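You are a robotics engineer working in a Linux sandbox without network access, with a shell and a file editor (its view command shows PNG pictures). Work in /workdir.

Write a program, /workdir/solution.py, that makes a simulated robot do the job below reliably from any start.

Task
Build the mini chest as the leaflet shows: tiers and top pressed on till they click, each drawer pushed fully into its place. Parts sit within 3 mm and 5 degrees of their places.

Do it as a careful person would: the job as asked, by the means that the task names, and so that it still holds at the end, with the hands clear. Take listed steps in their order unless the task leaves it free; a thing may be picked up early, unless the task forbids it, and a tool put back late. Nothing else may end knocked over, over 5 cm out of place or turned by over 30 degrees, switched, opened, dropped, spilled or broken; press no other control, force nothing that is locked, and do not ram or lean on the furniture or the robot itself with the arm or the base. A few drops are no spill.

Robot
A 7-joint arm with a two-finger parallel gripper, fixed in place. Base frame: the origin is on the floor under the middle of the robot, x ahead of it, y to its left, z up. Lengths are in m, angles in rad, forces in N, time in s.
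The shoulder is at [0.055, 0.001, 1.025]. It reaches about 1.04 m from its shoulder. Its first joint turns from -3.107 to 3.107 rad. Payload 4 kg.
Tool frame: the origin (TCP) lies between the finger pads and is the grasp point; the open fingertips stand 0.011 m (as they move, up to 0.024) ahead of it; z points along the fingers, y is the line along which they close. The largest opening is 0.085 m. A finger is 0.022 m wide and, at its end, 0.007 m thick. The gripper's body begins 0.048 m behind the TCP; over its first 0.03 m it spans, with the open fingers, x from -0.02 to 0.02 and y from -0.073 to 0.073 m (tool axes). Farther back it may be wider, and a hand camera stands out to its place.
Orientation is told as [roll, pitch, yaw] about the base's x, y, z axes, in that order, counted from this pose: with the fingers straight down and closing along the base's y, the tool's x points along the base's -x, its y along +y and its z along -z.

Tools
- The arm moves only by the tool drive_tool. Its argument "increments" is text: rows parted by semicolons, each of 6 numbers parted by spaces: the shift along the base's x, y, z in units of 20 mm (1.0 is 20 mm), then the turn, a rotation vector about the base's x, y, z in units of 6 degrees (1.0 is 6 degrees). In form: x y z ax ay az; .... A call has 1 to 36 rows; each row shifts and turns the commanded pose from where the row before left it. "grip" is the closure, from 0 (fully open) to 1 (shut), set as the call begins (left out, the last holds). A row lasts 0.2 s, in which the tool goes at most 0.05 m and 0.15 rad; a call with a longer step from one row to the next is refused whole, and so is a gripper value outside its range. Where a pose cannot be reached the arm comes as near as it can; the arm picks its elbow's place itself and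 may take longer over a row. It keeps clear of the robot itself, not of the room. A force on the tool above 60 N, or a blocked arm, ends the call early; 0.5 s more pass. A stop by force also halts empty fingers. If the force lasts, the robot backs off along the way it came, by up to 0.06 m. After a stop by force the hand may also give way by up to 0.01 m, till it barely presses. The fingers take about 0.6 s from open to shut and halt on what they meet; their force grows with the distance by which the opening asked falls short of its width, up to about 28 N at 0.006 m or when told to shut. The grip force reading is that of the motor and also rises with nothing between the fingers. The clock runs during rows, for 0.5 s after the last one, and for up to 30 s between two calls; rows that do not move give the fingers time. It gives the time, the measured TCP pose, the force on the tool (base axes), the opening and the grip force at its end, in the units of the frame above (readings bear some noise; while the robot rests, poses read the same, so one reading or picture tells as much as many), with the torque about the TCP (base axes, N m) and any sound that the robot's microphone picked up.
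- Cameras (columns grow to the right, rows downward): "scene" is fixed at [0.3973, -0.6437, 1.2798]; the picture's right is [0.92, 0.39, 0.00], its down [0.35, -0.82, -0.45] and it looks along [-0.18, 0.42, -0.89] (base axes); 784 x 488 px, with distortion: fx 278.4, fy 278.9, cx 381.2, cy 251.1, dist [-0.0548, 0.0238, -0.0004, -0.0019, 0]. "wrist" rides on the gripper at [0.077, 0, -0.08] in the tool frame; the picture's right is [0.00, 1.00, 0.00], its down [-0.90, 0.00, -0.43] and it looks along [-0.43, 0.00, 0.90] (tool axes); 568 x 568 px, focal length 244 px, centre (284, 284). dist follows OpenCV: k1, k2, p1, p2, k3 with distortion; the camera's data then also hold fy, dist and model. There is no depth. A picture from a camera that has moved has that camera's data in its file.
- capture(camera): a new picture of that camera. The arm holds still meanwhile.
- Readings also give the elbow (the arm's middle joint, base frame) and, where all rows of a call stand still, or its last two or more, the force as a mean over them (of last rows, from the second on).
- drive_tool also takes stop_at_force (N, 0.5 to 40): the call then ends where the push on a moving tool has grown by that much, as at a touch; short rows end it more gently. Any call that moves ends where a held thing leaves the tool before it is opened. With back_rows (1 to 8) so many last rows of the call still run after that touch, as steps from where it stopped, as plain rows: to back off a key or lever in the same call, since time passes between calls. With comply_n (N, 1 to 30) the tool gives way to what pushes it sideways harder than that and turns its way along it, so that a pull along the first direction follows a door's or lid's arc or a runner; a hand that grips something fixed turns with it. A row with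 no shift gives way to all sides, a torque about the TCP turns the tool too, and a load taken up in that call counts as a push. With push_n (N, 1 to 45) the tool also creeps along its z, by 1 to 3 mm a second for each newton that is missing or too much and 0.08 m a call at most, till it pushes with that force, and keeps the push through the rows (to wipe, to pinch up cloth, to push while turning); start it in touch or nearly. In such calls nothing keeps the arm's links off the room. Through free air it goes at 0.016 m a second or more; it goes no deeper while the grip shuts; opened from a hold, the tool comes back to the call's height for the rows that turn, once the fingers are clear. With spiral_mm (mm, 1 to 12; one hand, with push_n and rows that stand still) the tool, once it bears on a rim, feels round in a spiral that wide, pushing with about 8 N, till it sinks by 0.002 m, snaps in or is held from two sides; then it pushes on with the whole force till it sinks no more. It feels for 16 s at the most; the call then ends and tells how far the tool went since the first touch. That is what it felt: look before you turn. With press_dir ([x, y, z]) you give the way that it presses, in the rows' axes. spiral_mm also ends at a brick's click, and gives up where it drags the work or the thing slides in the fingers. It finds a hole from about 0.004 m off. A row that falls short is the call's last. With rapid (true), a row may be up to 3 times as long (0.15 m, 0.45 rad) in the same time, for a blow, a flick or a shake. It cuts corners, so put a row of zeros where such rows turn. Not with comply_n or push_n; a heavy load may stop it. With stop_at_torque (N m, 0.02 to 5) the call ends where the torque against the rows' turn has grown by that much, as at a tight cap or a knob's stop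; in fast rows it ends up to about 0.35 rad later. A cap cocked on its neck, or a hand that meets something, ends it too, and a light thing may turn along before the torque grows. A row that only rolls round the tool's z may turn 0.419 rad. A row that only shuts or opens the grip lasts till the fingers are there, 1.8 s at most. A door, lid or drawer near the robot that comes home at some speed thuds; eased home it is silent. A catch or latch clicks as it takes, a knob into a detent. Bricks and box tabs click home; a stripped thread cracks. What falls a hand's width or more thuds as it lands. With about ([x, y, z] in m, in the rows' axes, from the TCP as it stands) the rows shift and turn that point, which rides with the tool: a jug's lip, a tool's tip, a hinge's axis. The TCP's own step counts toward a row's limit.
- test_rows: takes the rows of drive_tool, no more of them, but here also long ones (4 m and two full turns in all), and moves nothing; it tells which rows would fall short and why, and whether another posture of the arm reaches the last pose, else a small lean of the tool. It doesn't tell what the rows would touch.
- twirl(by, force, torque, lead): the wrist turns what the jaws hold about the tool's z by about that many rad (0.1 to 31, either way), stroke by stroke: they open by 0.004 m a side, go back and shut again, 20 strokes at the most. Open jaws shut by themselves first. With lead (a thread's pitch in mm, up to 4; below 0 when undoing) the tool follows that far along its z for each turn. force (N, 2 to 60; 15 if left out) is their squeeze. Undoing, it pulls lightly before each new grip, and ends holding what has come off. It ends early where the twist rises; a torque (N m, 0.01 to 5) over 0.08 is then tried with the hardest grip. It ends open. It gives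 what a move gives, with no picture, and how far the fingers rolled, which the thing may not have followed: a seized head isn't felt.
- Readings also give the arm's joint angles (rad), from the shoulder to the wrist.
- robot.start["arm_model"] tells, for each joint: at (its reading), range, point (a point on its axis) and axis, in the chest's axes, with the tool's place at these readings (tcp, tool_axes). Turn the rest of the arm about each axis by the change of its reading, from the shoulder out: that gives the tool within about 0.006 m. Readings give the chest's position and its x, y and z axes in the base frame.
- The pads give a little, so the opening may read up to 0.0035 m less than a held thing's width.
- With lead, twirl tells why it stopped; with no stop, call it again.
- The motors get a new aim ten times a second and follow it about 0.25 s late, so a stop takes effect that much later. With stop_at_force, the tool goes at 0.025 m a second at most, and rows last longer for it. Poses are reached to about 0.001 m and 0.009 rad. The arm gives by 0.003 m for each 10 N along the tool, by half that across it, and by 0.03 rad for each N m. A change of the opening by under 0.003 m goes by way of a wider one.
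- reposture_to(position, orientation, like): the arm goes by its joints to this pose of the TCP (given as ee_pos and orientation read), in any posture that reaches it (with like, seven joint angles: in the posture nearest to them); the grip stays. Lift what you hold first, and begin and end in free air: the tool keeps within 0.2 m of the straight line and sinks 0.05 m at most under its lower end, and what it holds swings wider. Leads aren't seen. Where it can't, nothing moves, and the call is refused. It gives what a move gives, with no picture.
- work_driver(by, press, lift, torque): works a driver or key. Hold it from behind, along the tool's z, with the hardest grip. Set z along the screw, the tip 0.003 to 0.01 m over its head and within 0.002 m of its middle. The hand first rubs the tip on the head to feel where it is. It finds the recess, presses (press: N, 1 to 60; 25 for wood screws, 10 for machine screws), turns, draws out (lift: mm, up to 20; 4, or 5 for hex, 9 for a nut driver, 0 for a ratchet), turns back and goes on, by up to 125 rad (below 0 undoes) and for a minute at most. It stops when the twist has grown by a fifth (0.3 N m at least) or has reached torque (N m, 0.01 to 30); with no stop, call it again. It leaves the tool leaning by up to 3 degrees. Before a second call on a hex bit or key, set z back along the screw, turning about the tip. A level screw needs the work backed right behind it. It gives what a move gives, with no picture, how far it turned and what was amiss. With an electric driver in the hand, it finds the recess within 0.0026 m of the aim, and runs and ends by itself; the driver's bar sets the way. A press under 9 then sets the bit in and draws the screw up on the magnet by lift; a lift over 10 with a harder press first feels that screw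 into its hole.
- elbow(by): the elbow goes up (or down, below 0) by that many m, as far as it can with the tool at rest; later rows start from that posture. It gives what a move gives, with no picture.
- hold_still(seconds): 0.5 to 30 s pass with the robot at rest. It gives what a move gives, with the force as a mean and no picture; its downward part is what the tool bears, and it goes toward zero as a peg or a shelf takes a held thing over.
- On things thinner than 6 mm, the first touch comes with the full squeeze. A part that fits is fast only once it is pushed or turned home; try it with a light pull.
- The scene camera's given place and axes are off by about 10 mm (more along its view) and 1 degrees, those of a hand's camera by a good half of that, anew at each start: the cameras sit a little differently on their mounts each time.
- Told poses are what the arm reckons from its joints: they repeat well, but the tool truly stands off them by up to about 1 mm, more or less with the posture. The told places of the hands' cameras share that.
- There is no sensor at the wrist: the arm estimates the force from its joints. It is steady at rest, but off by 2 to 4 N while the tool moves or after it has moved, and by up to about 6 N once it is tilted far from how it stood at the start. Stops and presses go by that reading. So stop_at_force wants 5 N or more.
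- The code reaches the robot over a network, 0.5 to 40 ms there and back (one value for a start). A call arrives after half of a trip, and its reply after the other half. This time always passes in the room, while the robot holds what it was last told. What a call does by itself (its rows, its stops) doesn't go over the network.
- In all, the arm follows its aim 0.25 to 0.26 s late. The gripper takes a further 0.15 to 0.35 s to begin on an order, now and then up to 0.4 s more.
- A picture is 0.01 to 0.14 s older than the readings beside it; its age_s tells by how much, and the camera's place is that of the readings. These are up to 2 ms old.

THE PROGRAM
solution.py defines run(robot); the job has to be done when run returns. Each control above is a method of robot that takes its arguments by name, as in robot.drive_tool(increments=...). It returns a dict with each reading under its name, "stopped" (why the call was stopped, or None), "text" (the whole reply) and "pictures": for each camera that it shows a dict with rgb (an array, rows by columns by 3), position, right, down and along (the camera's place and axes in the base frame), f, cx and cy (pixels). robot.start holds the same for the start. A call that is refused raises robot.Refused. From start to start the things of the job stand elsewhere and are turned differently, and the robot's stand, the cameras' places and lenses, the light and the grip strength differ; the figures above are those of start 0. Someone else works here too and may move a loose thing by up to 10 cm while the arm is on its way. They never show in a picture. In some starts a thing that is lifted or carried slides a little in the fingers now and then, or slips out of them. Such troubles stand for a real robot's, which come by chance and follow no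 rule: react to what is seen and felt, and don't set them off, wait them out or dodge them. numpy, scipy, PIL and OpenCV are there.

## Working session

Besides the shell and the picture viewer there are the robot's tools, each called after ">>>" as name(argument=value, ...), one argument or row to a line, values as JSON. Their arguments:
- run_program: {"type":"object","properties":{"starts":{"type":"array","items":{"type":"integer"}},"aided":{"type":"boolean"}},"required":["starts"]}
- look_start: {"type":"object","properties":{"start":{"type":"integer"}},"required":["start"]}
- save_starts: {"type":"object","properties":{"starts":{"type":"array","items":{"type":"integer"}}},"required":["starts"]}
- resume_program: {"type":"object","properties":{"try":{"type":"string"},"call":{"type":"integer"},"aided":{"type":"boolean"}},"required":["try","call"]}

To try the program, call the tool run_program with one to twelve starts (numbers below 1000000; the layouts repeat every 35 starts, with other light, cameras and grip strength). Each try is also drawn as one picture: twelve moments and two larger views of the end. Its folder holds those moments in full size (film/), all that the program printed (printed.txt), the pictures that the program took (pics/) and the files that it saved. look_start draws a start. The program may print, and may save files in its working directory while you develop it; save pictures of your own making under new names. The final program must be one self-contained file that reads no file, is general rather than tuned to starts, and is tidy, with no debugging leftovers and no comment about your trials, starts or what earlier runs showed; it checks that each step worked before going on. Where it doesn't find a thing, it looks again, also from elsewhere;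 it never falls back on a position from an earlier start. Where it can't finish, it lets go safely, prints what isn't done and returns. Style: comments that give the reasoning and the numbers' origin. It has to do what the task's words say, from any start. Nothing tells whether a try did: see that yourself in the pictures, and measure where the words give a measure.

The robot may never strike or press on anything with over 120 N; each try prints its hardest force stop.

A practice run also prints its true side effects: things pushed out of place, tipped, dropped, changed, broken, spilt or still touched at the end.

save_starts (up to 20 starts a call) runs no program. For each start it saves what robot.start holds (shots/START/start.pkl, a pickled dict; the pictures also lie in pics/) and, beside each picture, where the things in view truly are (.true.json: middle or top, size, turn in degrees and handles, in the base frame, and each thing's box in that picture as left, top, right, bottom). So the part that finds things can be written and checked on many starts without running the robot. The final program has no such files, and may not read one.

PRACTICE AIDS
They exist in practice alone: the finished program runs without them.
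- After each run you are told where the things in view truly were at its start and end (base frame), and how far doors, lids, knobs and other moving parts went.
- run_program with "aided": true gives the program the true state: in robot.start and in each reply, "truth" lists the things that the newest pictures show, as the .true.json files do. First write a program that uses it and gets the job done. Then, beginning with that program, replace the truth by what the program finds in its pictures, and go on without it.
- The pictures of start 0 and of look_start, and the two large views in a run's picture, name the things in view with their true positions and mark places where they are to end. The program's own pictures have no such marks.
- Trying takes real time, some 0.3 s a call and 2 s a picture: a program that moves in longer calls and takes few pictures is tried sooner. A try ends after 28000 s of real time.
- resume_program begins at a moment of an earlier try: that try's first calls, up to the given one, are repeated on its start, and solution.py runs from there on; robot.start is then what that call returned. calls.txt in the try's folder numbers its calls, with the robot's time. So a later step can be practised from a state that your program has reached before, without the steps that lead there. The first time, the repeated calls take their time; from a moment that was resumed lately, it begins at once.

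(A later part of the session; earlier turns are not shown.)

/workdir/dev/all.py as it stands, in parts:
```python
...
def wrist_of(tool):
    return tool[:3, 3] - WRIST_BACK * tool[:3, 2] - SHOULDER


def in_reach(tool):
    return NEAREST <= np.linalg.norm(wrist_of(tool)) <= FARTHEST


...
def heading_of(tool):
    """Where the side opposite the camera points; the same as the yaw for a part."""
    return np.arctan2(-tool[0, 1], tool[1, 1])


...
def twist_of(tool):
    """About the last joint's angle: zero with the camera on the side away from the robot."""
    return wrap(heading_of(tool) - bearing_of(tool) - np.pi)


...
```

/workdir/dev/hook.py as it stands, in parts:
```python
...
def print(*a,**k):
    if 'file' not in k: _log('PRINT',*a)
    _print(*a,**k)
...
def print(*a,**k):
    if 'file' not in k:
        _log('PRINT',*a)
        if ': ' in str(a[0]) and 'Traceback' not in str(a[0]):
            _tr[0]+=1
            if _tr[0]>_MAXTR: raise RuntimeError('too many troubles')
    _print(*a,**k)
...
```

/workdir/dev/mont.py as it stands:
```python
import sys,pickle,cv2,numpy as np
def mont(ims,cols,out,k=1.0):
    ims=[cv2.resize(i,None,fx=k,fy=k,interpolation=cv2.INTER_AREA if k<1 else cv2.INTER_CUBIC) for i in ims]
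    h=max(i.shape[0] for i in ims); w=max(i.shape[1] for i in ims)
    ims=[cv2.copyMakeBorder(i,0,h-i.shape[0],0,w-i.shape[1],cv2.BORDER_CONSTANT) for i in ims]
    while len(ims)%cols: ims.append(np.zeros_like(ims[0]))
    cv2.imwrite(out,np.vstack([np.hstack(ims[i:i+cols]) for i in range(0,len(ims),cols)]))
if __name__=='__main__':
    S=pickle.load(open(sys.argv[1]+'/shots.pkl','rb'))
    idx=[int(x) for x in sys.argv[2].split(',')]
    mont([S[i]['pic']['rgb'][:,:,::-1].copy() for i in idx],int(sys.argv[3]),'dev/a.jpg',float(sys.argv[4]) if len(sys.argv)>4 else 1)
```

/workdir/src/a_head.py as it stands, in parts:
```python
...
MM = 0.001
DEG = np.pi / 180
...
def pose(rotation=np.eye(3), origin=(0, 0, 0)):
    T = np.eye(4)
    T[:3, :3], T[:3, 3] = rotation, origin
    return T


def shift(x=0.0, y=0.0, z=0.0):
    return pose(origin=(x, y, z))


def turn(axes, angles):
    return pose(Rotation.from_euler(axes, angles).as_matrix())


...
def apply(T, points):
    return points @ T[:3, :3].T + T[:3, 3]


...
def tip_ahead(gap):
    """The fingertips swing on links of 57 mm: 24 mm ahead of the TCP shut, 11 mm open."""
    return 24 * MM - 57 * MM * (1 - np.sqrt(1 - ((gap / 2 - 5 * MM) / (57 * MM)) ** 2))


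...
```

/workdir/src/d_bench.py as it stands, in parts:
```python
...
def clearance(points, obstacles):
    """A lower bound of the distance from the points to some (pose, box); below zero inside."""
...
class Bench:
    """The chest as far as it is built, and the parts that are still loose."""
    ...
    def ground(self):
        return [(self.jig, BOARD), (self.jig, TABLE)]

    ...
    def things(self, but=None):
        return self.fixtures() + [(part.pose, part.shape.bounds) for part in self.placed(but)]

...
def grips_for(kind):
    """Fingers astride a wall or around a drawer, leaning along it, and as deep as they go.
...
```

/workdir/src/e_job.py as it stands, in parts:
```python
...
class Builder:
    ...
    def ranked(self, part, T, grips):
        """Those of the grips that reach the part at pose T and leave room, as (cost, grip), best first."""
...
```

View /workdir/runs/029_start31/film.png

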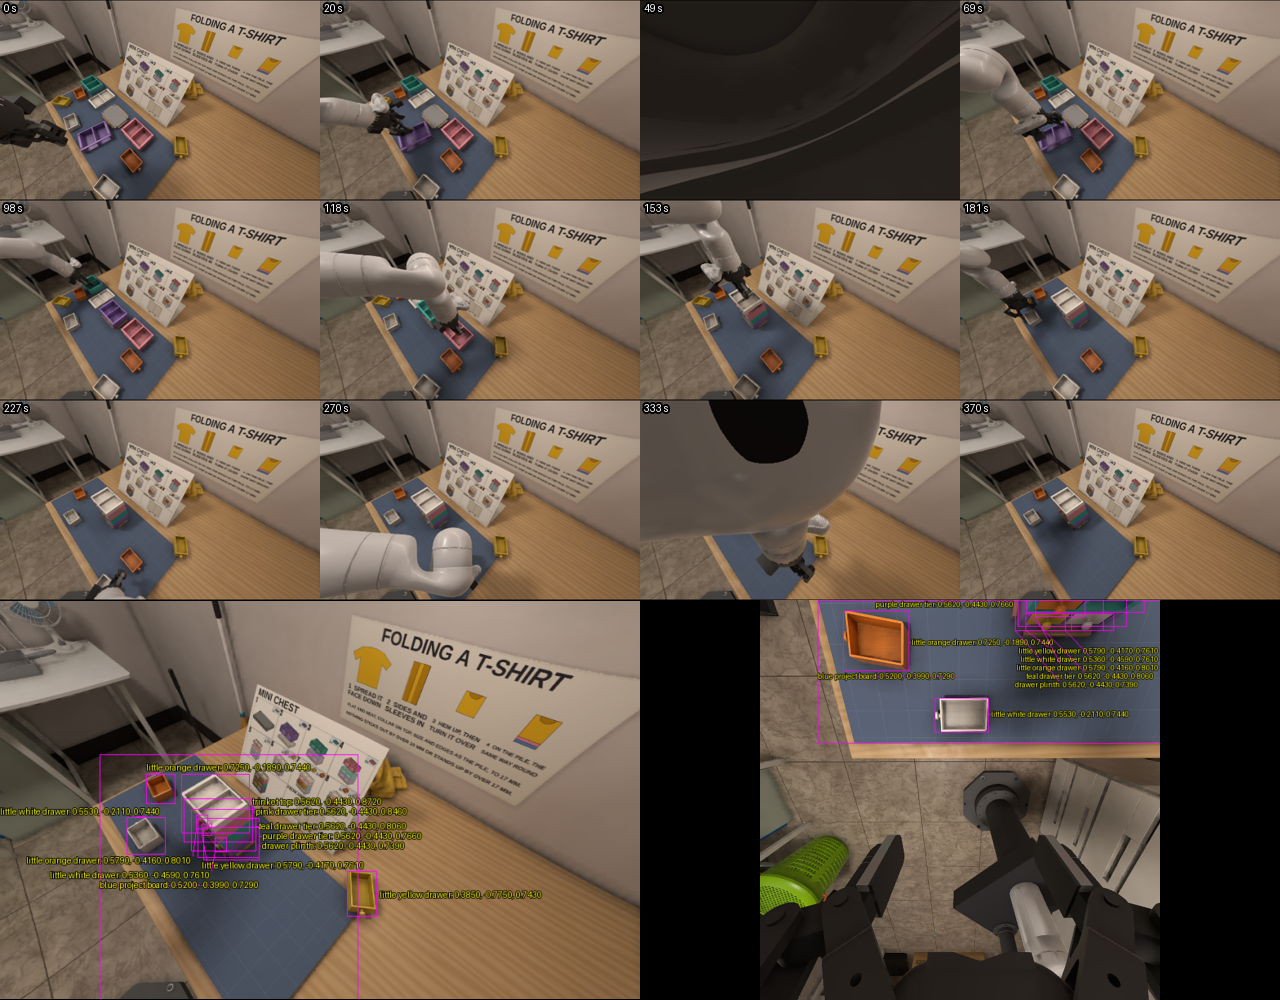

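```bash
cd /workdir; export OMP_NUM_THREADS=1; grep "CAL" runs/029_start31/log.txt; sed -n 305,330p runs/029_start31/log.txt | cut -c1-220; cat dev/util.py | head -20
cat > dev/t32.py <<'EOF'
exec(open('/workdir/dev/util.py').read())
import re
line=[l for l in open('/workdir/runs/029_start31/log.txt') if 'CAL' in l][0]
v=[float(x) for x in re.findall(r'-?\d+\.\d+',line)][1:7]
jig=shift(*np.array(v[:3])*MM)@turn('xyz',np.array(v[3:])*DEG)
b=Bench(jig)
p=[q for q in b.loose if q.colour=='yellow'][0]
T=jig@shift(.3577,.1119,-.0013)@turn('xyz',np.array([-6.6,5.3,38.7])*DEG); p.pose=T; p.sure=True
class R: pass
B=Builder.__new__(Builder); B.bench=b; B.grips={'drawer':grips_for('drawer')}
for g in B.grips['drawer']:
    tool=T@g.pose
    if in_reach(tool) and tool[2,2]<-np.cos(65*DEG):
        hand=apply(tool,g.skin)
        tip=(g.pose@shift(z=tip_ahead(g.width)))[:3,3]*1000
        print(np.round(tip),round(heading_of(g.pose)/DEG),round(g.lean/DEG),g.final,'room %.1f ground %.1f reach %.3f twist %.0f'%(clearance(hand,b.things(p))*1000,clearance(hand,b.ground())*1000,np.linalg.norm(wrist_of(tool)),twist_of(tool)/DEG))
print(len(B.ranked(p,T,B.grips['drawer'])))
EOF
python3 dev/t32.py | head -100
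```

```text
  28.8 CAL (562.5 -441.1 727.4 | 0.0 0.0 -135.0) (-6.4 2.2 5.9 | 0.1 -0.1 0.1)
 303.6   move 6 {'opening': 0.085, 'rest': 2} at [  1.4 -97.9 201.4] err [0.2 0.5 0.3] F [0.9 0.4 0.5] gap 0.0851 q [-0.5  0.5  0.7  2.6]   1.9s
 303.6 view 30
 303.6     meas white drawer q 0.80 vis 0.71 fill 0.99 (-151.5 -169.2 0.5 | -0.1 0.1 -89.9) 
 303.6     chest q 0.61 vis 0.95 (0.9 0.7 0.9 | -0.2 0.1 -0.0)
 303.6 OUT orange drawer -0.3 fill 0.97
 303.6 STEP right drawer of row 2 cpu 25 wall 393
 303.6 PRINT right drawer of row 2: no grip reaches the yellow drawer
 303.6   test True 0.8s
 311.8   move 31 {'opening': 0.085, 'rest': 2} at [321.7 -48.1 220.4] err [ 0.8 -0.   0.4] F [0.6 0.7 0.1] gap 0.0851 q [ 0.1 -0.1  1.6  0.5]   3.9s
 311.8 view 31
 311.8     meas yellow drawer q 0.84 vis 0.87 fill 0.99 (357.8 112.2 -1.1 | -6.6 5.3 38.7) search
 311.8     meas yellow drawer q 0.41 vis 0.99 fill 0.91 (371.6 95.2 1.6 | 5.5 -5.4 -140.9) search
 311.8     meas yellow drawer q 0.46 vis 0.60 fill 0.95 (339.1 133.3 0.4 | -4.1 -5.3 -137.7) search
 311.8 PRINT right drawer of row 2: no grip reaches the yellow drawer
 311.8   test True 0.6s
 314.8   move 5 {'opening': 0.085, 'rest': 2} at [321.7 -48.1 220.4] err [0.7 0.  0.4] F [0.4 0.4 0.6] gap 0.0851 q [ 0.1 -0.1  1.6  0.5]   1.2s
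 314.8 view 32
 314.8     meas yellow drawer q 0.83 vis 0.87 fill 0.99 (357.9 112.1 -1.1 | -6.8 5.2 38.6) search
 314.8     meas yellow drawer q 0.43 vis 0.98 fill 0.90 (371.7 95.1 1.6 | 4.9 -5.4 -140.6) search
 314.8     meas yellow drawer q 0.43 vis 0.56 fill 0.94 (334.2 139.5 -0.9 | -1.7 -5.3 -138.6) search
 314.8 PRINT right drawer of row 2: no grip reaches the yellow drawer
 314.8   test True 0.6s
 317.7   move 5 {'opening': 0.085, 'rest': 2} at [321.5 -48.4 220.2] err [ 0.4 -0.3  0.2] F [ 0.8  1.2 -0.1] gap 0.0851 q [ 0.1 -0.1  1.7  0.4]   1.7s
 317.7 view 33
 317.7     meas yellow drawer q 0.80 vis 0.85 fill 0.99 (357.8 112.3 -1.2 | -6.6 5.2 38.8) search
 317.7     meas yellow drawer q 0.37 vis 0.98 fill 0.87 (376.0 90.4 1.6 | 2.7 -5.4 -139.7) search
import sys,pickle,json,time,glob,os
sys.path.insert(0,'/workdir/dev')
exec(compile(''.join(open(f).read() for f in sorted(glob.glob('/workdir/src/*.py'))),'/workdir/dev/all.py','exec'))
open('/workdir/dev/all.py','w').write(''.join(open(f).read() for f in sorted(glob.glob('/workdir/src/*.py'))))
from mont import mont
def toolof(ee,o): return shift(*ee)@turn('xyz',o)@FINGERS_DOWN
def draw(view,items,k=2,mask=True,others=()):
    im=cv2.resize(view.picture['rgb'][:,:,::-1],None,fx=k,fy=k,interpolation=cv2.INTER_CUBIC)
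    if mask:
        c,_=cv2.findContours(cv2.resize(view.covered,None,fx=k,fy=k),cv2.RETR_LIST,cv2.CHAIN_APPROX_NONE); cv2.drawContours(im,c,-1,(255,255,0),1)
    for shape,T,label,*o in items:
        e=Edges(view,shape,T,o[0] if o else (),3); f,w=e.nearest(1.)
        for u,q in zip(e.pixels,w): cv2.circle(im,tuple(((u*k+(k-1)/2)*16).astype(int)),14,(0,255,0) if q>.5 else (0,255,255) if q>.2 else (0,0,255),-1,cv2.LINE_AA,4)
        u=np.clip(view.pixels(T[None,:3,3])[0]*k,-1e4,1e4); cv2.putText(im,label,(int(u[0])-20,int(u[1])),0,.5,(255,0,0),2)
    return im
def truth(s):
    T={}
    for c in ('scene','wrist'):
        for i,x in enumerate(json.load(open(f'/workdir/shots/{s}/pics/000_{c}.true.json'))['things']): T[(x['name'],tuple(x['centre']))]=x
    return list(T.values())
[ 0. 41. 28.] 180 -45 False room -14.9 ground 22.2 reach 0.714 twist -42
[ 0. 41. 28.] 0 45 False room -14.9 ground 22.2 reach 0.714 twist 138
[10. 41. 28.] 180 -60 False room -19.9 ground 19.0 reach 0.679 twist -45
[10. 41. 26.] 180 -55 False room -17.5 ground 17.1 reach 0.691 twist -44
[10. 41. 22.] 180 -50 False room -15.3 ground 14.2 reach 0.705 twist -43
[10. 41. 22.] 0 50 False room -15.3 ground 14.2 reach 0.705 twist 137
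[10. 41. 26.] 0 55 False room -17.5 ground 6.0 reach 0.691 twist 136
[10. 41. 28.] 0 60 False room -19.9 ground -3.8 reach 0.679 twist 135
0
```

```bash
cd /workdir; ls shots | tr '\n' ' '; cat shots/31/pics/000_scene.true.json | head -c 1500; echo; for s in 23 29 30 28 34; do echo == $s; grep -n -B4 -A1 "PRINT" runs/029_start$s/log.txt | cut -c1-190 | grep -v "test\|view"; done
```

```text
0 1 10 11 12 13 14 15 16 17 18 19 2 20 21 22 23 24 25 26 27 28 29 3 30 31 32 33 34 4 5 6 7 8 9 {"time_s": 0.0, "things": [{"name": "little yellow drawer", "centre": [0.385, -0.775, 0.743], "size": [0.054, 0.096, 0.03], "yaw": -96.0, "tilt": 9, "foot_top_z": [0.72, 0.766], "box": [425, 331, 461, 386]}, {"name": "little white drawer", "centre": [0.525, -0.22, 0.744], "size": [0.054, 0.096, 0.03], "yaw": 126.0, "tilt": 0, "foot_top_z": [0.729, 0.759], "box": [155, 275, 198, 323]}, {"name": "little orange drawer", "centre": [0.725, -0.189, 0.744], "size": [0.054, 0.096, 0.03], "yaw": 126.0, "tilt": 0, "foot_top_z": [0.729, 0.759], "box": [179, 212, 214, 248]}, {"name": "little yellow drawer", "centre": [0.663, -0.099, 0.744], "size": [0.054, 0.096, 0.03], "yaw": 166.0, "tilt": 0, "foot_top_z": [0.729, 0.759], "box": [125, 233, 177, 264]}, {"name": "little white drawer", "centre": [0.235, -0.478, 0.744], "size": [0.054, 0.096, 0.03], "yaw": -33.0, "tilt": 0, "foot_top_z": [0.729, 0.759], "box": [228, 425, 298, 498]}, {"name": "little orange drawer", "centre": [0.33, -0.561, 0.744], "size": [0.054, 0.096, 0.03], "yaw": -45.0, "tilt": 0, "foot_top_z": [0.729, 0.759], "box": [294, 361, 351, 424]}, {"name": "purple drawer tier", "centre": [0.441, -0.373, 0.752], "size": [0.136, 0.09, 0.046], "yaw": -59.0, "tilt": 0, "foot_top_z": [0.729, 0.775], "box": [188, 295, 278, 376]}, {"name": "teal drawer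 tier", "centre": [0.801, -0.245, 0.752], "size": [0.136, 0.09, 0.046], "yaw": -135.0, "tilt": 0, "foot_top_z": [0.729, 0.775], "box": [196, 182, 256, 233]}, {"name": "pink drawer tier"
== 23
438- 444.0     meas orange drawer q 0.84 vis 0.91 fill 0.99 (-320.3 2.5 1.0 | -0.1 -0.3 89.9) search
439- 444.0     meas orange drawer q 0.15 vis 1.00 fill 0.57 (-286.9 2.7 0.8 | -0.1 0.1 -89.8) search
440- 444.0     meas orange drawer q 0.47 vis 0.82 fill 0.97 (-347.7 2.8 0.5 | 0.0 0.1 -90.1) search
441- 444.0     meas orange drawer q 0.12 vis 0.97 fill 0.61 (-304.9 32.0 1.4 | 3.2 -0.5 -178.1) search
442: 444.0 PRINT right drawer of row 3: the orange drawer lies otherwise than it seemed
--
484- 483.5 OUT orange drawer -0.4 fill 0.97
485- 483.5 OUT yellow drawer -0.1 fill 0.90
486- 483.5 OUT white drawer -1.4 fill 0.89
487- 483.5 OUT orange drawer -0.0 fill 0.98
488: 483.5 PRINT The chest is built.
489- 483.5 JOINTS 4 0
== 29
220- 219.3   move 6 {'opening': 0.085, 'rest': 2} at [-330.  -132.1   83.9] err [-0.   0.4 -0.4] F [-1.3  0.2  0.3] gap 0.0848 q [-0.1 -0.1  1.7 -0.6]   1.5s
222- 219.3     meas yellow drawer q 0.83 vis 0.91 fill 0.85 (-331.0 -169.2 1.0 | 0.4 0.0 -0.2) 
223- 219.3     meas orange drawer q 0.75 vis 1.00 fill 0.97 (-330.3 -79.6 0.8 | 0.0 -0.2 90.0) 
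224: 219.3 PRINT left drawer of row 1: the yellow drawer lies otherwise than it seemed
--
229- 228.1     meas yellow drawer q 0.80 vis 1.00 fill 0.96 (-331.1 -168.5 0.6 | -0.1 0.1 -180.0) 
230- 228.1     meas white drawer q 0.80 vis 0.86 fill 1.00 (-228.4 -185.5 0.2 | -0.1 0.0 -96.1) 
231- 228.1     meas orange drawer q 0.89 vis 0.79 fill 1.00 (-330.6 -78.2 0.1 | 0.0 0.0 89.8) 
232: 228.1 PRINT left drawer of row 1: the yellow drawer lies otherwise than it seemed
--
347- 362.3   move 1 {'opening': 0, 'rest': 3} at [363.6 102.3  47.1] err [-0.3 -0.   0.2] F [ 1.1 -0.5 -0.9] gap 0.0032 q [-0.4 -0.   0.7  0.8]   1.8s
348- 362.3 PUT yellow drawer ['(330.0 50.0 0.0 | 0.0 0.0 -90.0)', '(240.0 28.0 0.0 | 0.0 0.0 -60.0)', '(300.0 -16.0 0.0 | 0.0 0.0 -150.0)', '(300.0 -60.0 0.0 | 0.0 0.0 -60.0)']
350- 364.3   move 7 {'rest': 2} at [372.   46.1 100.7] err [ 1.  13.  10.5] F [ 2.3 -0.9  0.3] gap 0.0 q [-0.6 -0.1  0.2  0.9]  stopped in row 7: the held thing left the tool; the commanded 
351: 364.3 PRINT right drawer of row 2: the yellow drawer slipped out of the fingers
--
383- 401.4   move 17 {'opening': None, 'rest': 2} at [  30.9 -134.4  108.1] err [ 0.1 -0.1 -0.6] F [1.  0.7 1.1] gap 0.0541 q [-0.8  0.8  0.7  2.4]   4.1s
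384- 402.9   move 1 {'stop_at_force': 9} at [  30.7 -134.9   88.4] err [-0.1 -0.6 -0.3] F [ 1.7 -0.6 -0.8] gap 0.0541 q [-0.7  0.8  0.7  2.4]   1.6s
386- 402.9     held q 0.73 vis 0.83 (-0.4 -2.2 -5.4 | -7.6 0.1 0.3) in chest (29.9 -104.9 53.0 | -7.7 0.3 0.2) ['0.73', '0.73']
387: 402.9 PRINT right drawer of row 2: the yellow drawer does not sit in the fingers as it was taken
388- 402.9 PUT yellow drawer ['(30.0 -126.0 0.0 | 0.0 0.0 0.0)', '(30.0 -126.0 0.0 | 0.0 0.0 90.0)', '(60.0 -126.0 0.0 | 0.0 0.0 -90.0)', '(120.0 -104.0 0.0 | 0.0 0.0 -30.0)']
--
506- 543.5 OUT orange drawer -0.0 fill 0.97
507- 543.5 OUT yellow drawer -0.4 fill 0.98
508- 543.5 OUT white drawer -1.2 fill 0.91
509- 543.5 OUT orange drawer 0.5 fill 0.97
510: 543.5 PRINT The chest is built.
511- 543.5 JOINTS 4 0
== 30
97-  81.9     meas white drawer q 0.78 vis 0.86 fill 0.99 (312.7 -201.1 0.7 | 0.0 0.0 173.4) 
98-  81.9     meas purple tier q 0.79 vis 1.00 fill 1.00 (273.1 -68.6 0.6 | 0.1 0.0 109.2) search
99-  81.9     meas purple tier q 0.28 vis 1.00 fill 0.73 (293.0 -125.7 0.6 | 0.0 -0.1 109.2) search
100-  81.9     meas purple tier q 0.22 vis 0.98 fill 0.68 (251.6 -6.8 0.5 | 0.0 0.1 109.2) search
101:  81.9 PRINT purple tier: the purple tier lies otherwise than it seemed
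--
432- 479.5 OUT orange drawer -0.4 fill 0.97
433- 479.5 OUT yellow drawer 0.0 fill 0.97
434- 479.5 OUT white drawer -1.0 fill 0.92
435- 479.5 OUT orange drawer 0.9 fill 0.96
436: 479.5 PRINT The chest is built.
437- 479.5 JOINTS 4 0
== 28
117-  77.2   move 4 {'step': 0.002} at [-0.9  2.  51.9] err [ 0.2 -0.3 -0.9] F [-0.3  1.1  0.5] gap 0.0048 q [ 0.5 -0.5  1.1 -2.8] SNAP  3.6s
118-  78.7   move 1 {'opening': 0.018, 'rest': 3} at [-0.9  2.  51.9] err [ 0.1 -0.2 -0.4] F [-0.4  1.2 -0.3] gap 0.0179 q [ 0.5 -0.5  1.1 -2.8]   2.0s
119-  79.8   move 1 {} at [-1.4  2.1 97.6] err [-0.2  0.2  0.7] F [ 0.7  0.7 -0.1] gap 0.0179 q [ 0.5 -0.5  1.2 -2.9]   1.2s
120-  79.8 STEP teal tier cpu 19 wall 118
121:  79.8 PRINT teal tier: no grip reaches the teal tier
--
418- 425.1   move 10 {'opening': None, 'rest': 2} at [ -30.2 -129.3  147.6] err [-0.1 -0.2 -0.7] F [ 1.6  0.9 -1.3] gap 0.054 q [-0.8  0.7  0.8  2.5]   3.7s
419- 426.6   move 1 {'stop_at_force': 9} at [ -30.7 -129.4  127.8] err [-0.5 -0.3 -0.5] F [-0.1  0.2  0.8] gap 0.054 q [-0.8  0.8  0.8  2.4]   1.5s
421- 426.6     held q 0.79 vis 0.81 (-0.3 -8.3 -17.1 | -25.6 1.0 -0.1) in chest (-30.7 -110.9 80.0 | -25.8 0.7 -0.2) ['0.26', '0.79']
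422: 426.6 PRINT left drawer of row 3: the white drawer does not sit in the fingers as it was taken
423- 426.6 PUT white drawer ['(-30.0 -126.0 0.0 | 0.0 0.0 0.0)', '(-30.0 -126.0 0.0 | 0.0 0.0 -90.0)', '(-30.0 -148.0 0.0 | 0.0 0.0 90.0)', '(-120.0 -104.0 0.0 | 0.0 0.0 30.0)']
--
506- 513.6 OUT orange drawer -0.6 fill 0.96
507- 513.6 OUT yellow drawer -0.0 fill 0.99
508- 513.6 OUT white drawer -1.2 fill 0.89
509- 513.6 OUT orange drawer 1.4 fill 0.99
510: 513.6 PRINT The chest is built.
511- 513.6 JOINTS 4 0
== 34
177- 140.1   move 1 {'step': 0.004} at [ -0.4  -4.6 106.5] err [ 0.2 -0.4  0.5] F [ 1.3 -0.3 -1.5] gap 0.0047 q [ 0.3 -0.4  0.5  0.2]   1.5s
178- 141.2   move 1 {'step': 0.004} at [ -0.5  -3.9 101.9] err [ 0.1  0.3 -0.1] F [ 1.1 -0.3 -1.2] gap 0.0047 q [ 0.3 -0.4  0.5  0.2]   1.3s
179- 142.3   move 1 {'step': 0.004} at [ -1.1  -3.7 100.7] err [-0.5  0.5  5.7] F [ 0.7 -1.1  7.1] gap 0.0047 q [ 0.3 -0.4  0.5  0.2]   1.7s
180- 143.2   move 1 {} at [ -0.9  -4.  114.6] err [ 0.1 -0.3 -6.1] F [0.8 0.9 0. ] gap 0.0047 q [ 0.3 -0.4  0.6  0.2]   1.4s
181: 143.2 PRINT teal tier: the teal tier does not click on
182- 143.2 PUT teal tier ['(-150.0 6.0 0.0 | 0.0 0.0 90.0)', '(-150.0 6.0 0.0 | 0.0 0.0 -90.0)', '(150.0 -126.0 0.0 | 0.0 0.0 0.0)', '(120.0 -148.0 0.0 | 0.0 0.0 90.0)']
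--
518- 541.3 OUT orange drawer -0.9 fill 0.95
519- 541.3 OUT yellow drawer 0.0 fill 0.99
520- 541.3 OUT white drawer -0.9 fill 0.92
521- 541.3 OUT orange drawer -1.4 fill 0.98
522: 541.3 PRINT The chest is built.
523- 541.3 JOINTS 4 0
```

```bash
cd /workdir; sed -n 112,215p runs/029_start34/log.txt | cut -c1-200 | grep -v "test"
```

```text
  83.5 HEARD snap
  86.2   move 4 {'step': 0.002} at [ 0.1  3.6 52.1] err [ 0.1  0.4 -0.3] F [1.1 0.1 1.6] gap 0.0047 q [-0.3  0.3  0.9  2.8] SNAP  3.7s
  87.9   move 1 {'opening': 0.018, 'rest': 3} at [-0.2  3.7 52.3] err [-0.2  0.3  0. ] F [ 1.  -0.9  1.9] gap 0.0179 q [-0.3  0.3  0.9  2.8]   1.4s
  89.0   move 1 {} at [ 0.2  3.  97.2] err [ 0.5 -0.6 -0.1] F [0.2 0.9 0.7] gap 0.0179 q [-0.4  0.3  1.   2.8]   1.5s
  89.0 STEP teal tier cpu 19 wall 130
  89.0 TAKE teal tier (-311.0 92.1 -0.4 | 0.2 -0.2 33.6) grip w 5 lean -15.0 final True
  96.0   move 26 {'opening': 0.085, 'rest': 2} at [-308.8   88.8   92.8] err [-0.1  0.3  1.1] F [-0.3  0.4  0.2] gap 0.0853 q [ 0.2 -0.3  1.   0.2]   4.8s
  96.0 view 11
  96.0     meas teal tier q 0.82 vis 0.92 fill 1.00 (-309.9 90.6 0.4 | -0.3 -0.2 33.6) 
  96.0     meas orange drawer q 0.76 vis 0.47 fill 0.98 (-298.8 -74.1 -0.0 | 0.1 0.0 170.6) 
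  98.1   move 1 {'opening': 0.018, 'rest': 3} at [-302.3   77.6   81.5] err [-0.7  0.   0.5] F [1.1 0.3 0.9] gap 0.0179 q [ 0.2 -0.3  0.9  0.3]   1.4s
 100.6   move 1 {'stop_at_force': 9} at [-307.9   87.6   37.4] err [-0.1  0.4 -0.1] F [ 1.  -0.7  1.4] gap 0.0179 q [ 0.2 -0.3  0.9  0.2]   1.9s
 102.3   move 1 {'opening': 0, 'rest': 3} at [-307.9   87.6   37.6] err [-0.1  0.2  0.2] F [ 0.4 -0.1  1.8] gap 0.0047 q [ 0.2 -0.3  0.9  0.3]   2.4s
 107.5   move 20 {'opening': None, 'rest': 2} at [ -0.2  -3.4 109.2] err [ 0.1 -0.5  0.6] F [-1.6 -2.   1.3] gap 0.0047 q [ 0.3 -0.4  0.6  0.2]   5.8s
 107.5 view 12
 107.5     held q 0.82 vis 0.48 (0.4 0.1 -0.2 | 0.8 -0.2 0.1) in chest (0.4 -0.1 72.5 | 0.7 0.1 0.3) ['0.81', '0.82']
 107.5     chest q 0.36 vis 0.32 (-0.4 1.7 -0.7 | -0.0 0.0 -0.4)
 108.8   move 1 {'step': 0.004} at [ -0.2  -2.8 102.9] err [ 0.5 -0.   0.1] F [-0.1 -1.3  1.2] gap 0.0047 q [ 0.3 -0.4  0.6  0.2]   1.2s
 109.9   move 1 {'step': 0.004} at [-0.2 -2.8 98.8] err [0.4 0.  0. ] F [-0.2 -1.1  1.1] gap 0.0047 q [ 0.3 -0.4  0.6  0.2]   1.9s
 111.0   move 1 {'step': 0.004} at [-0.8 -2.  96.9] err [-0.1  0.8  5.1] F [ 0.9 -3.7  8.8] gap 0.0047 q [ 0.3 -0.4  0.6  0.2]   1.8s
 111.9   move 1 {} at [ -0.3  -2.5 111.4] err [ 0.5 -0.5 -5.5] F [-0.4 -0.4  0.5] gap 0.0047 q [ 0.3 -0.4  0.6  0.2]   1.2s
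 113.9   move 5 {'opening': None, 'rest': 2} at [ -0.9  -2.5 109. ] err [-0.2  0.3  0.2] F [-0.4  0.1  0.1] gap 0.0047 q [ 0.3 -0.4  0.6  0.2]   2.0s
 113.9 view 13
 113.9     held q 0.81 vis 0.48 (0.4 0.0 -0.2 | 0.8 -0.2 0.1) in chest (-0.4 0.4 72.3 | 0.2 0.3 0.4) ['0.81', '0.81']
 113.9     chest q 0.30 vis 0.31 (-0.5 1.7 -0.7 | -0.1 0.0 -0.5)
 115.2   move 1 {'step': 0.004} at [ -1.3  -2.7 103.1] err [-0.6  0.1  0.3] F [-0.6  0.8  0.1] gap 0.0047 q [ 0.3 -0.4  0.6  0.2]   1.2s
 116.3   move 1 {'step': 0.004} at [-0.7 -2.8 99. ] err [0.  0.  0.2] F [-0.4  0.7 -0.2] gap 0.0047 q [ 0.3 -0.4  0.6  0.2]   1.7s
 117.4   move 1 {'step': 0.004} at [-0.3 -2.7 96.7] err [0.4 0.1 4.9] F [ 0.4 -1.7  7.9] gap 0.0047 q [ 0.3 -0.4  0.6  0.2]   1.5s
 118.3   move 1 {} at [ -0.6  -3.4 111.4] err [-0.3 -0.7 -5.3] F [ 1.1 -0.  -1.3] gap 0.0047 q [ 0.3 -0.4  0.6  0.2]   1.4s
 120.2   move 5 {'opening': None, 'rest': 2} at [ -0.9  -2.2 108.7] err [-0.3  0.6 -0.1] F [ 1.2 -0.6 -1.6] gap 0.0047 q [ 0.3 -0.4  0.6  0.2]   2.4s
 120.2 view 14
 120.2     held q 0.78 vis 0.48 (0.4 -0.1 -0.2 | 0.6 -0.1 0.1) in chest (-0.5 0.6 72.0 | -0.0 0.3 0.3) ['0.78', '0.78']
 120.2     chest q 0.24 vis 0.30 (-0.4 1.7 -0.7 | -0.1 0.0 -0.5)
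 121.6   move 1 {'step': 0.004} at [  0.4  -2.5 102.9] err [0.1 0.2 0.2] F [ 1.6 -0.3 -1.9] gap 0.0047 q [ 0.3 -0.4  0.6  0.2]   1.5s
 122.7   move 1 {'step': 0.004} at [ 0.9 -2.6 98.8] err [0.6 0.2 0.1] F [ 0.6 -0.5 -1.7] gap 0.0047 q [ 0.3 -0.4  0.6  0.2]   2.1s
 123.8   move 1 {'step': 0.004} at [-0.2 -1.3 97.7] err [-0.6  1.4  6. ] F [ 0.4 -2.3  8.2] gap 0.0047 q [ 0.3 -0.4  0.6  0.2]   1.8s
 124.7   move 1 {} at [  0.2  -3.  111.5] err [ 0.4 -1.7 -6.2] F [ 2.8 -1.  -0.9] gap 0.0047 q [ 0.3 -0.4  0.6  0.2]   1.3s
 126.6   move 5 {'opening': None, 'rest': 2} at [ -0.7  -2.3 109.2] err [0.  0.5 0.5] F [ 2.5 -0.2 -1.1] gap 0.0047 q [ 0.3 -0.4  0.6  0.2]   2.2s
 126.6 view 15
 126.6     held q 0.84 vis 0.48 (0.4 -0.4 -3.6 | -0.4 -0.2 0.1) in chest (-0.2 0.1 69.1 | -1.1 0.2 0.3) ['0.83', '0.84']
 126.6     chest q 0.24 vis 0.09 (-0.4 -0.4 -0.6 | 0.0 0.0 -0.1)
 127.8   move 1 {'step': 0.004} at [ -1.8  -3.5 105.7] err [-0.1 -0.3 -0.3] F [ 1.3 -0.9 -2.4] gap 0.0047 q [ 0.3 -0.4  0.5  0.2]   1.4s
 128.7   move 1 {'step': 0.004} at [ -1.9  -3.  102.5] err [-0.3  0.1  0.5] F [ 1.5 -1.1 -2.3] gap 0.0047 q [ 0.3 -0.4  0.5  0.2]   1.1s
 129.8   move 1 {'step': 0.004} at [ -2.1  -2.5 101.1] err [-0.4  0.7  6.1] F [ 1.9 -2.9  7.9] gap 0.0047 q [ 0.3 -0.4  0.5  0.2]   2.7s
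 130.7   move 1 {} at [ -2.   -3.4 115. ] err [ 0.1 -0.9 -6.1] F [ 0.4  0.3 -0.8] gap 0.0047 q [ 0.3 -0.4  0.6  0.2]   1.5s
 132.6   move 5 {'opening': None, 'rest': 2} at [ -0.6  -2.8 112. ] err [ 0.1  0.4 -0. ] F [ 1.1 -0.4 -0.1] gap 0.0047 q [ 0.3 -0.4  0.6  0.2]   2.2s
 132.6 view 16
 132.6     held q 0.86 vis 0.48 (0.4 -0.4 -3.6 | -0.5 -0.2 0.1) in chest (0.1 0.3 72.0 | -0.0 -0.1 -0.1) ['0.86', '0.86']
 132.6     chest q 0.00 vis 0.00 (-0.4 1.0 -0.6 | 0.0 0.0 -0.1)
 133.9   move 1 {'step': 0.004} at [ -0.7  -2.2 106. ] err [-0. -0. -0.] F [ 1.2 -0.1  0.3] gap 0.0047 q [ 0.3 -0.4  0.5  0.2]   1.4s
 134.8   move 1 {'step': 0.004} at [ -0.7  -1.8 102.3] err [-0.1  0.3  0.3] F [ 1.1  0.1 -0.3] gap 0.0047 q [ 0.3 -0.4  0.5  0.2]   1.1s
 135.9   move 1 {'step': 0.004} at [ -0.4  -1.5 101. ] err [0.3 0.7 6. ] F [ 0.6 -2.8  9.9] gap 0.0047 q [ 0.3 -0.4  0.5  0.2]   1.7s
 136.8   move 1 {} at [ -0.4  -2.1 114.9] err [-0.1 -0.6 -6.1] F [ 0.3 -0.1 -1.4] gap 0.0047 q [ 0.3 -0.4  0.6  0.2]   2.2s
 138.7   move 5 {'opening': None, 'rest': 2} at [ -0.   -3.5 111.7] err [ 0.6 -0.4 -0.3] F [ 0.8 -0.6 -1.5] gap 0.0047 q [ 0.3 -0.4  0.6  0.2]   2.2s
 138.7 view 17
 138.7     held q 0.83 vis 0.48 (0.4 -0.4 -3.6 | -0.5 -0.2 0.1) in chest (0.6 -0.3 71.7 | -0.0 0.0 0.2) ['0.83', '0.83']
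 138.7     chest q 0.00 vis 0.00 (-0.4 1.0 -0.6 | 0.0 0.0 -0.1)
 140.1   move 1 {'step': 0.004} at [ -0.4  -4.6 106.5] err [ 0.2 -0.4  0.5] F [ 1.3 -0.3 -1.5] gap 0.0047 q [ 0.3 -0.4  0.5  0.2]   1.5s
 141.2   move 1 {'step': 0.004} at [ -0.5  -3.9 101.9] err [ 0.1  0.3 -0.1] F [ 1.1 -0.3 -1.2] gap 0.0047 q [ 0.3 -0.4  0.5  0.2]   1.3s
 142.3   move 1 {'step': 0.004} at [ -1.1  -3.7 100.7] err [-0.5  0.5  5.7] F [ 0.7 -1.1  7.1] gap 0.0047 q [ 0.3 -0.4  0.5  0.2]   1.7s
 143.2   move 1 {} at [ -0.9  -4.  114.6] err [ 0.1 -0.3 -6.1] F [0.8 0.9 0. ] gap 0.0047 q [ 0.3 -0.4  0.6  0.2]   1.4s
 143.2 PRINT teal tier: the teal tier does not click on
 143.2 PUT teal tier ['(-150.0 6.0 0.0 | 0.0 0.0 90.0)', '(-150.0 6.0 0.0 | 0.0 0.0 -90.0)', '(150.0 -126.0 0.0 | 0.0 0.0 0.0)', '(120.0 -148.0 0.0 | 0.0 0.0 90.0)']
 148.0   move 17 {'rest': 2} at [-145.2    6.6   82.8] err [0.6 0.6 0.7] F [ 1.4 -1.8 -1.6] gap 0.0047 q [-0.3 -0.1  0.9  1.4]   5.3s
 150.6   move 1 {'stop_at_force': 6} at [-146.     5.5   41.1] err [-0.2 -0.5  4.5] F [ 0.7 -0.   0.3] gap 0.0047 q [-0.3 -0.1  0.8  1.4]  stopped in row 3: the force on the tool changed by as much as
 151.7   move 1 {'stop_at_force': 6} at [-146.2    7.    40.7] err [-0.4  1.   4.1] F [ 0.8 -0.6 -0.1] gap 0.0047 q [-0.3 -0.1  0.8  1.4]  stopped in row 2: the force on the tool changed by as much as
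 153.4   move 1 {'opening': 0.018, 'rest': 3} at [-146.2    7.1   40.7] err [0.1 0.1 0. ] F [ 0.8 -0.8  0.3] gap 0.0179 q [-0.3 -0.1  0.8  1.4]   2.5s
 154.5   move 1 {} at [-134.1    6.6   84.7] err [ 0.2 -0.6  0.6] F [ 1.1 -0.8  0.3] gap 0.0179 q [-0.3 -0.1  0.9  1.4]   1.0s
 154.5 TAKE teal tier (-150.0 6.0 0.0 | 0.0 0.0 90.0) grip w 5 lean 0.0 final True
 161.7   move 31 {'opening': 0.085, 'rest': 2} at [-153.4    6.5   92.7] err [-1.4  0.5 -0.2] F [ 1.1 -1.3 -0.1] gap 0.0853 q [ 0.7 -0.6  1.2 -1.5]   5.6s
 161.7 view 18
 161.7     meas teal tier q 0.71 vis 0.96 fill 1.00 (-152.2 6.9 0.3 | 0.3 0.1 90.5) 
 161.7     meas white top q 0.90 vis 0.60 fill 0.99 (-153.0 -167.8 0.4 | -0.3 -0.0 -80.2) 
 163.3   move 1 {'opening': 0.018, 'rest': 3} at [-153.7    7.4   82.6] err [ 0.2  0.4 -0.7] F [ 0.8 -1.3  1.5] gap 0.0179 q [ 0.7 -0.6  1.2 -1.5]   1.0s
 165.8   move 1 {'stop_at_force': 9} at [-154.4    7.3   37.9] err [-0.4  0.4 -0.4] F [ 0.7 -0.1  0.8] gap 0.0179 q [ 0.7 -0.7  1.1 -1.5]   1.7s
 167.5   move 1 {'opening': 0, 'rest': 3} at [-154.4    7.3   38. ] err [-0.2  0.2 -0.1] F [ 0.6 -0.1  0.3] gap 0.0047 q [ 0.7 -0.7  1.1 -1.5]   2.1s
 172.1   move 17 {'opening': None, 'rest': 2} at [ -0.2   3.5 109.4] err [-0.3  0.2  0.4] F [-0.2 -0.9  0.4] gap 0.0047 q [ 1.  -0.9  1.3 -2.6]   5.3s
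 172.1 view 19
 172.1     held q 0.64 vis 0.68 (-0.3 -0.8 0.2 | -0.2 0.1 0.2) in chest (-0.1 -0.2 72.3 | -0.1 0.1 0.2) ['0.64', '0.64']
 172.1     chest q 0.32 vis 0.55 (-0.8 1.6 -0.4 | 0.1 0.0 0.0)
 173.4   move 1 {'step': 0.004} at [ -0.4   3.6 103.6] err [-0.2  0.   0.5] F [-0.3 -1.3  0.4] gap 0.0047 q [ 1.  -0.9  1.3 -2.6]   1.4s
 174.5   move 1 {'step': 0.004} at [-0.1  3.8 99.6] err [0.1 0.2 0.5] F [-0.2 -0.6  0.2] gap 0.0047 q [ 1.  -0.9  1.3 -2.6]   1.3s
 175.6   move 1 {'step': 0.004} at [-0.3  3.7 93.1] err [-0.1  0.1  1. ] F [ 0.6 -0.8  2.9] gap 0.0047 q [ 1.  -0.9  1.2 -2.6]   1.6s
 175.6 PRESS 0.006
 175.6 HEARD snap
 178.3   move 4 {'step': 0.002} at [-0.2  3.6 92.3] err [ 0.  -0.  -0.3] F [ 0.4 -0.8  1. ] gap 0.0047 q [ 1.  -0.9  1.2 -2.6] SNAP  4.1s
 180.0   move 1 {'opening': 0.018, 'rest': 3} at [-0.3  3.4 92.2] err [-0.1 -0.2 -0.2] F [ 0.4 -0.8  0.9] gap 0.0179 q [ 1.  -0.9  1.2 -2.6]   1.5s
 181.2   move 1 {} at [ -0.1   3.2 136.8] err [ 0.3  0.1 -0.4] F [ 0.1 -0.7  0.6] gap 0.0179 q [ 1.1 -0.8  1.3 -2.7]   0.9s
 181.2 STEP pink tier cpu 22 wall 253
 183.6   move 1 {'rest': 0} at [ -1.2   3.6 349.5] err [-1.1  0.4 -0.5] F [ 1.  -0.4  1.1] gap 0.0179 q [ 1.1 -0.7  1.8 -2.9]   2.3s
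 185.7   move 1 {} at [  11.3 -143.8  349.4] err [ 0.2 -0.2 -0.6] F [ 0.2 -0.4  0.2] gap 0.0179 q [ 2.1 -0.7  1.  -2.5]   1.5s
 194.4 REPOSTURE True [-0.648, -0.066, 0.072, 1.953, -0.007, 0.733, 0.014] None 0
```

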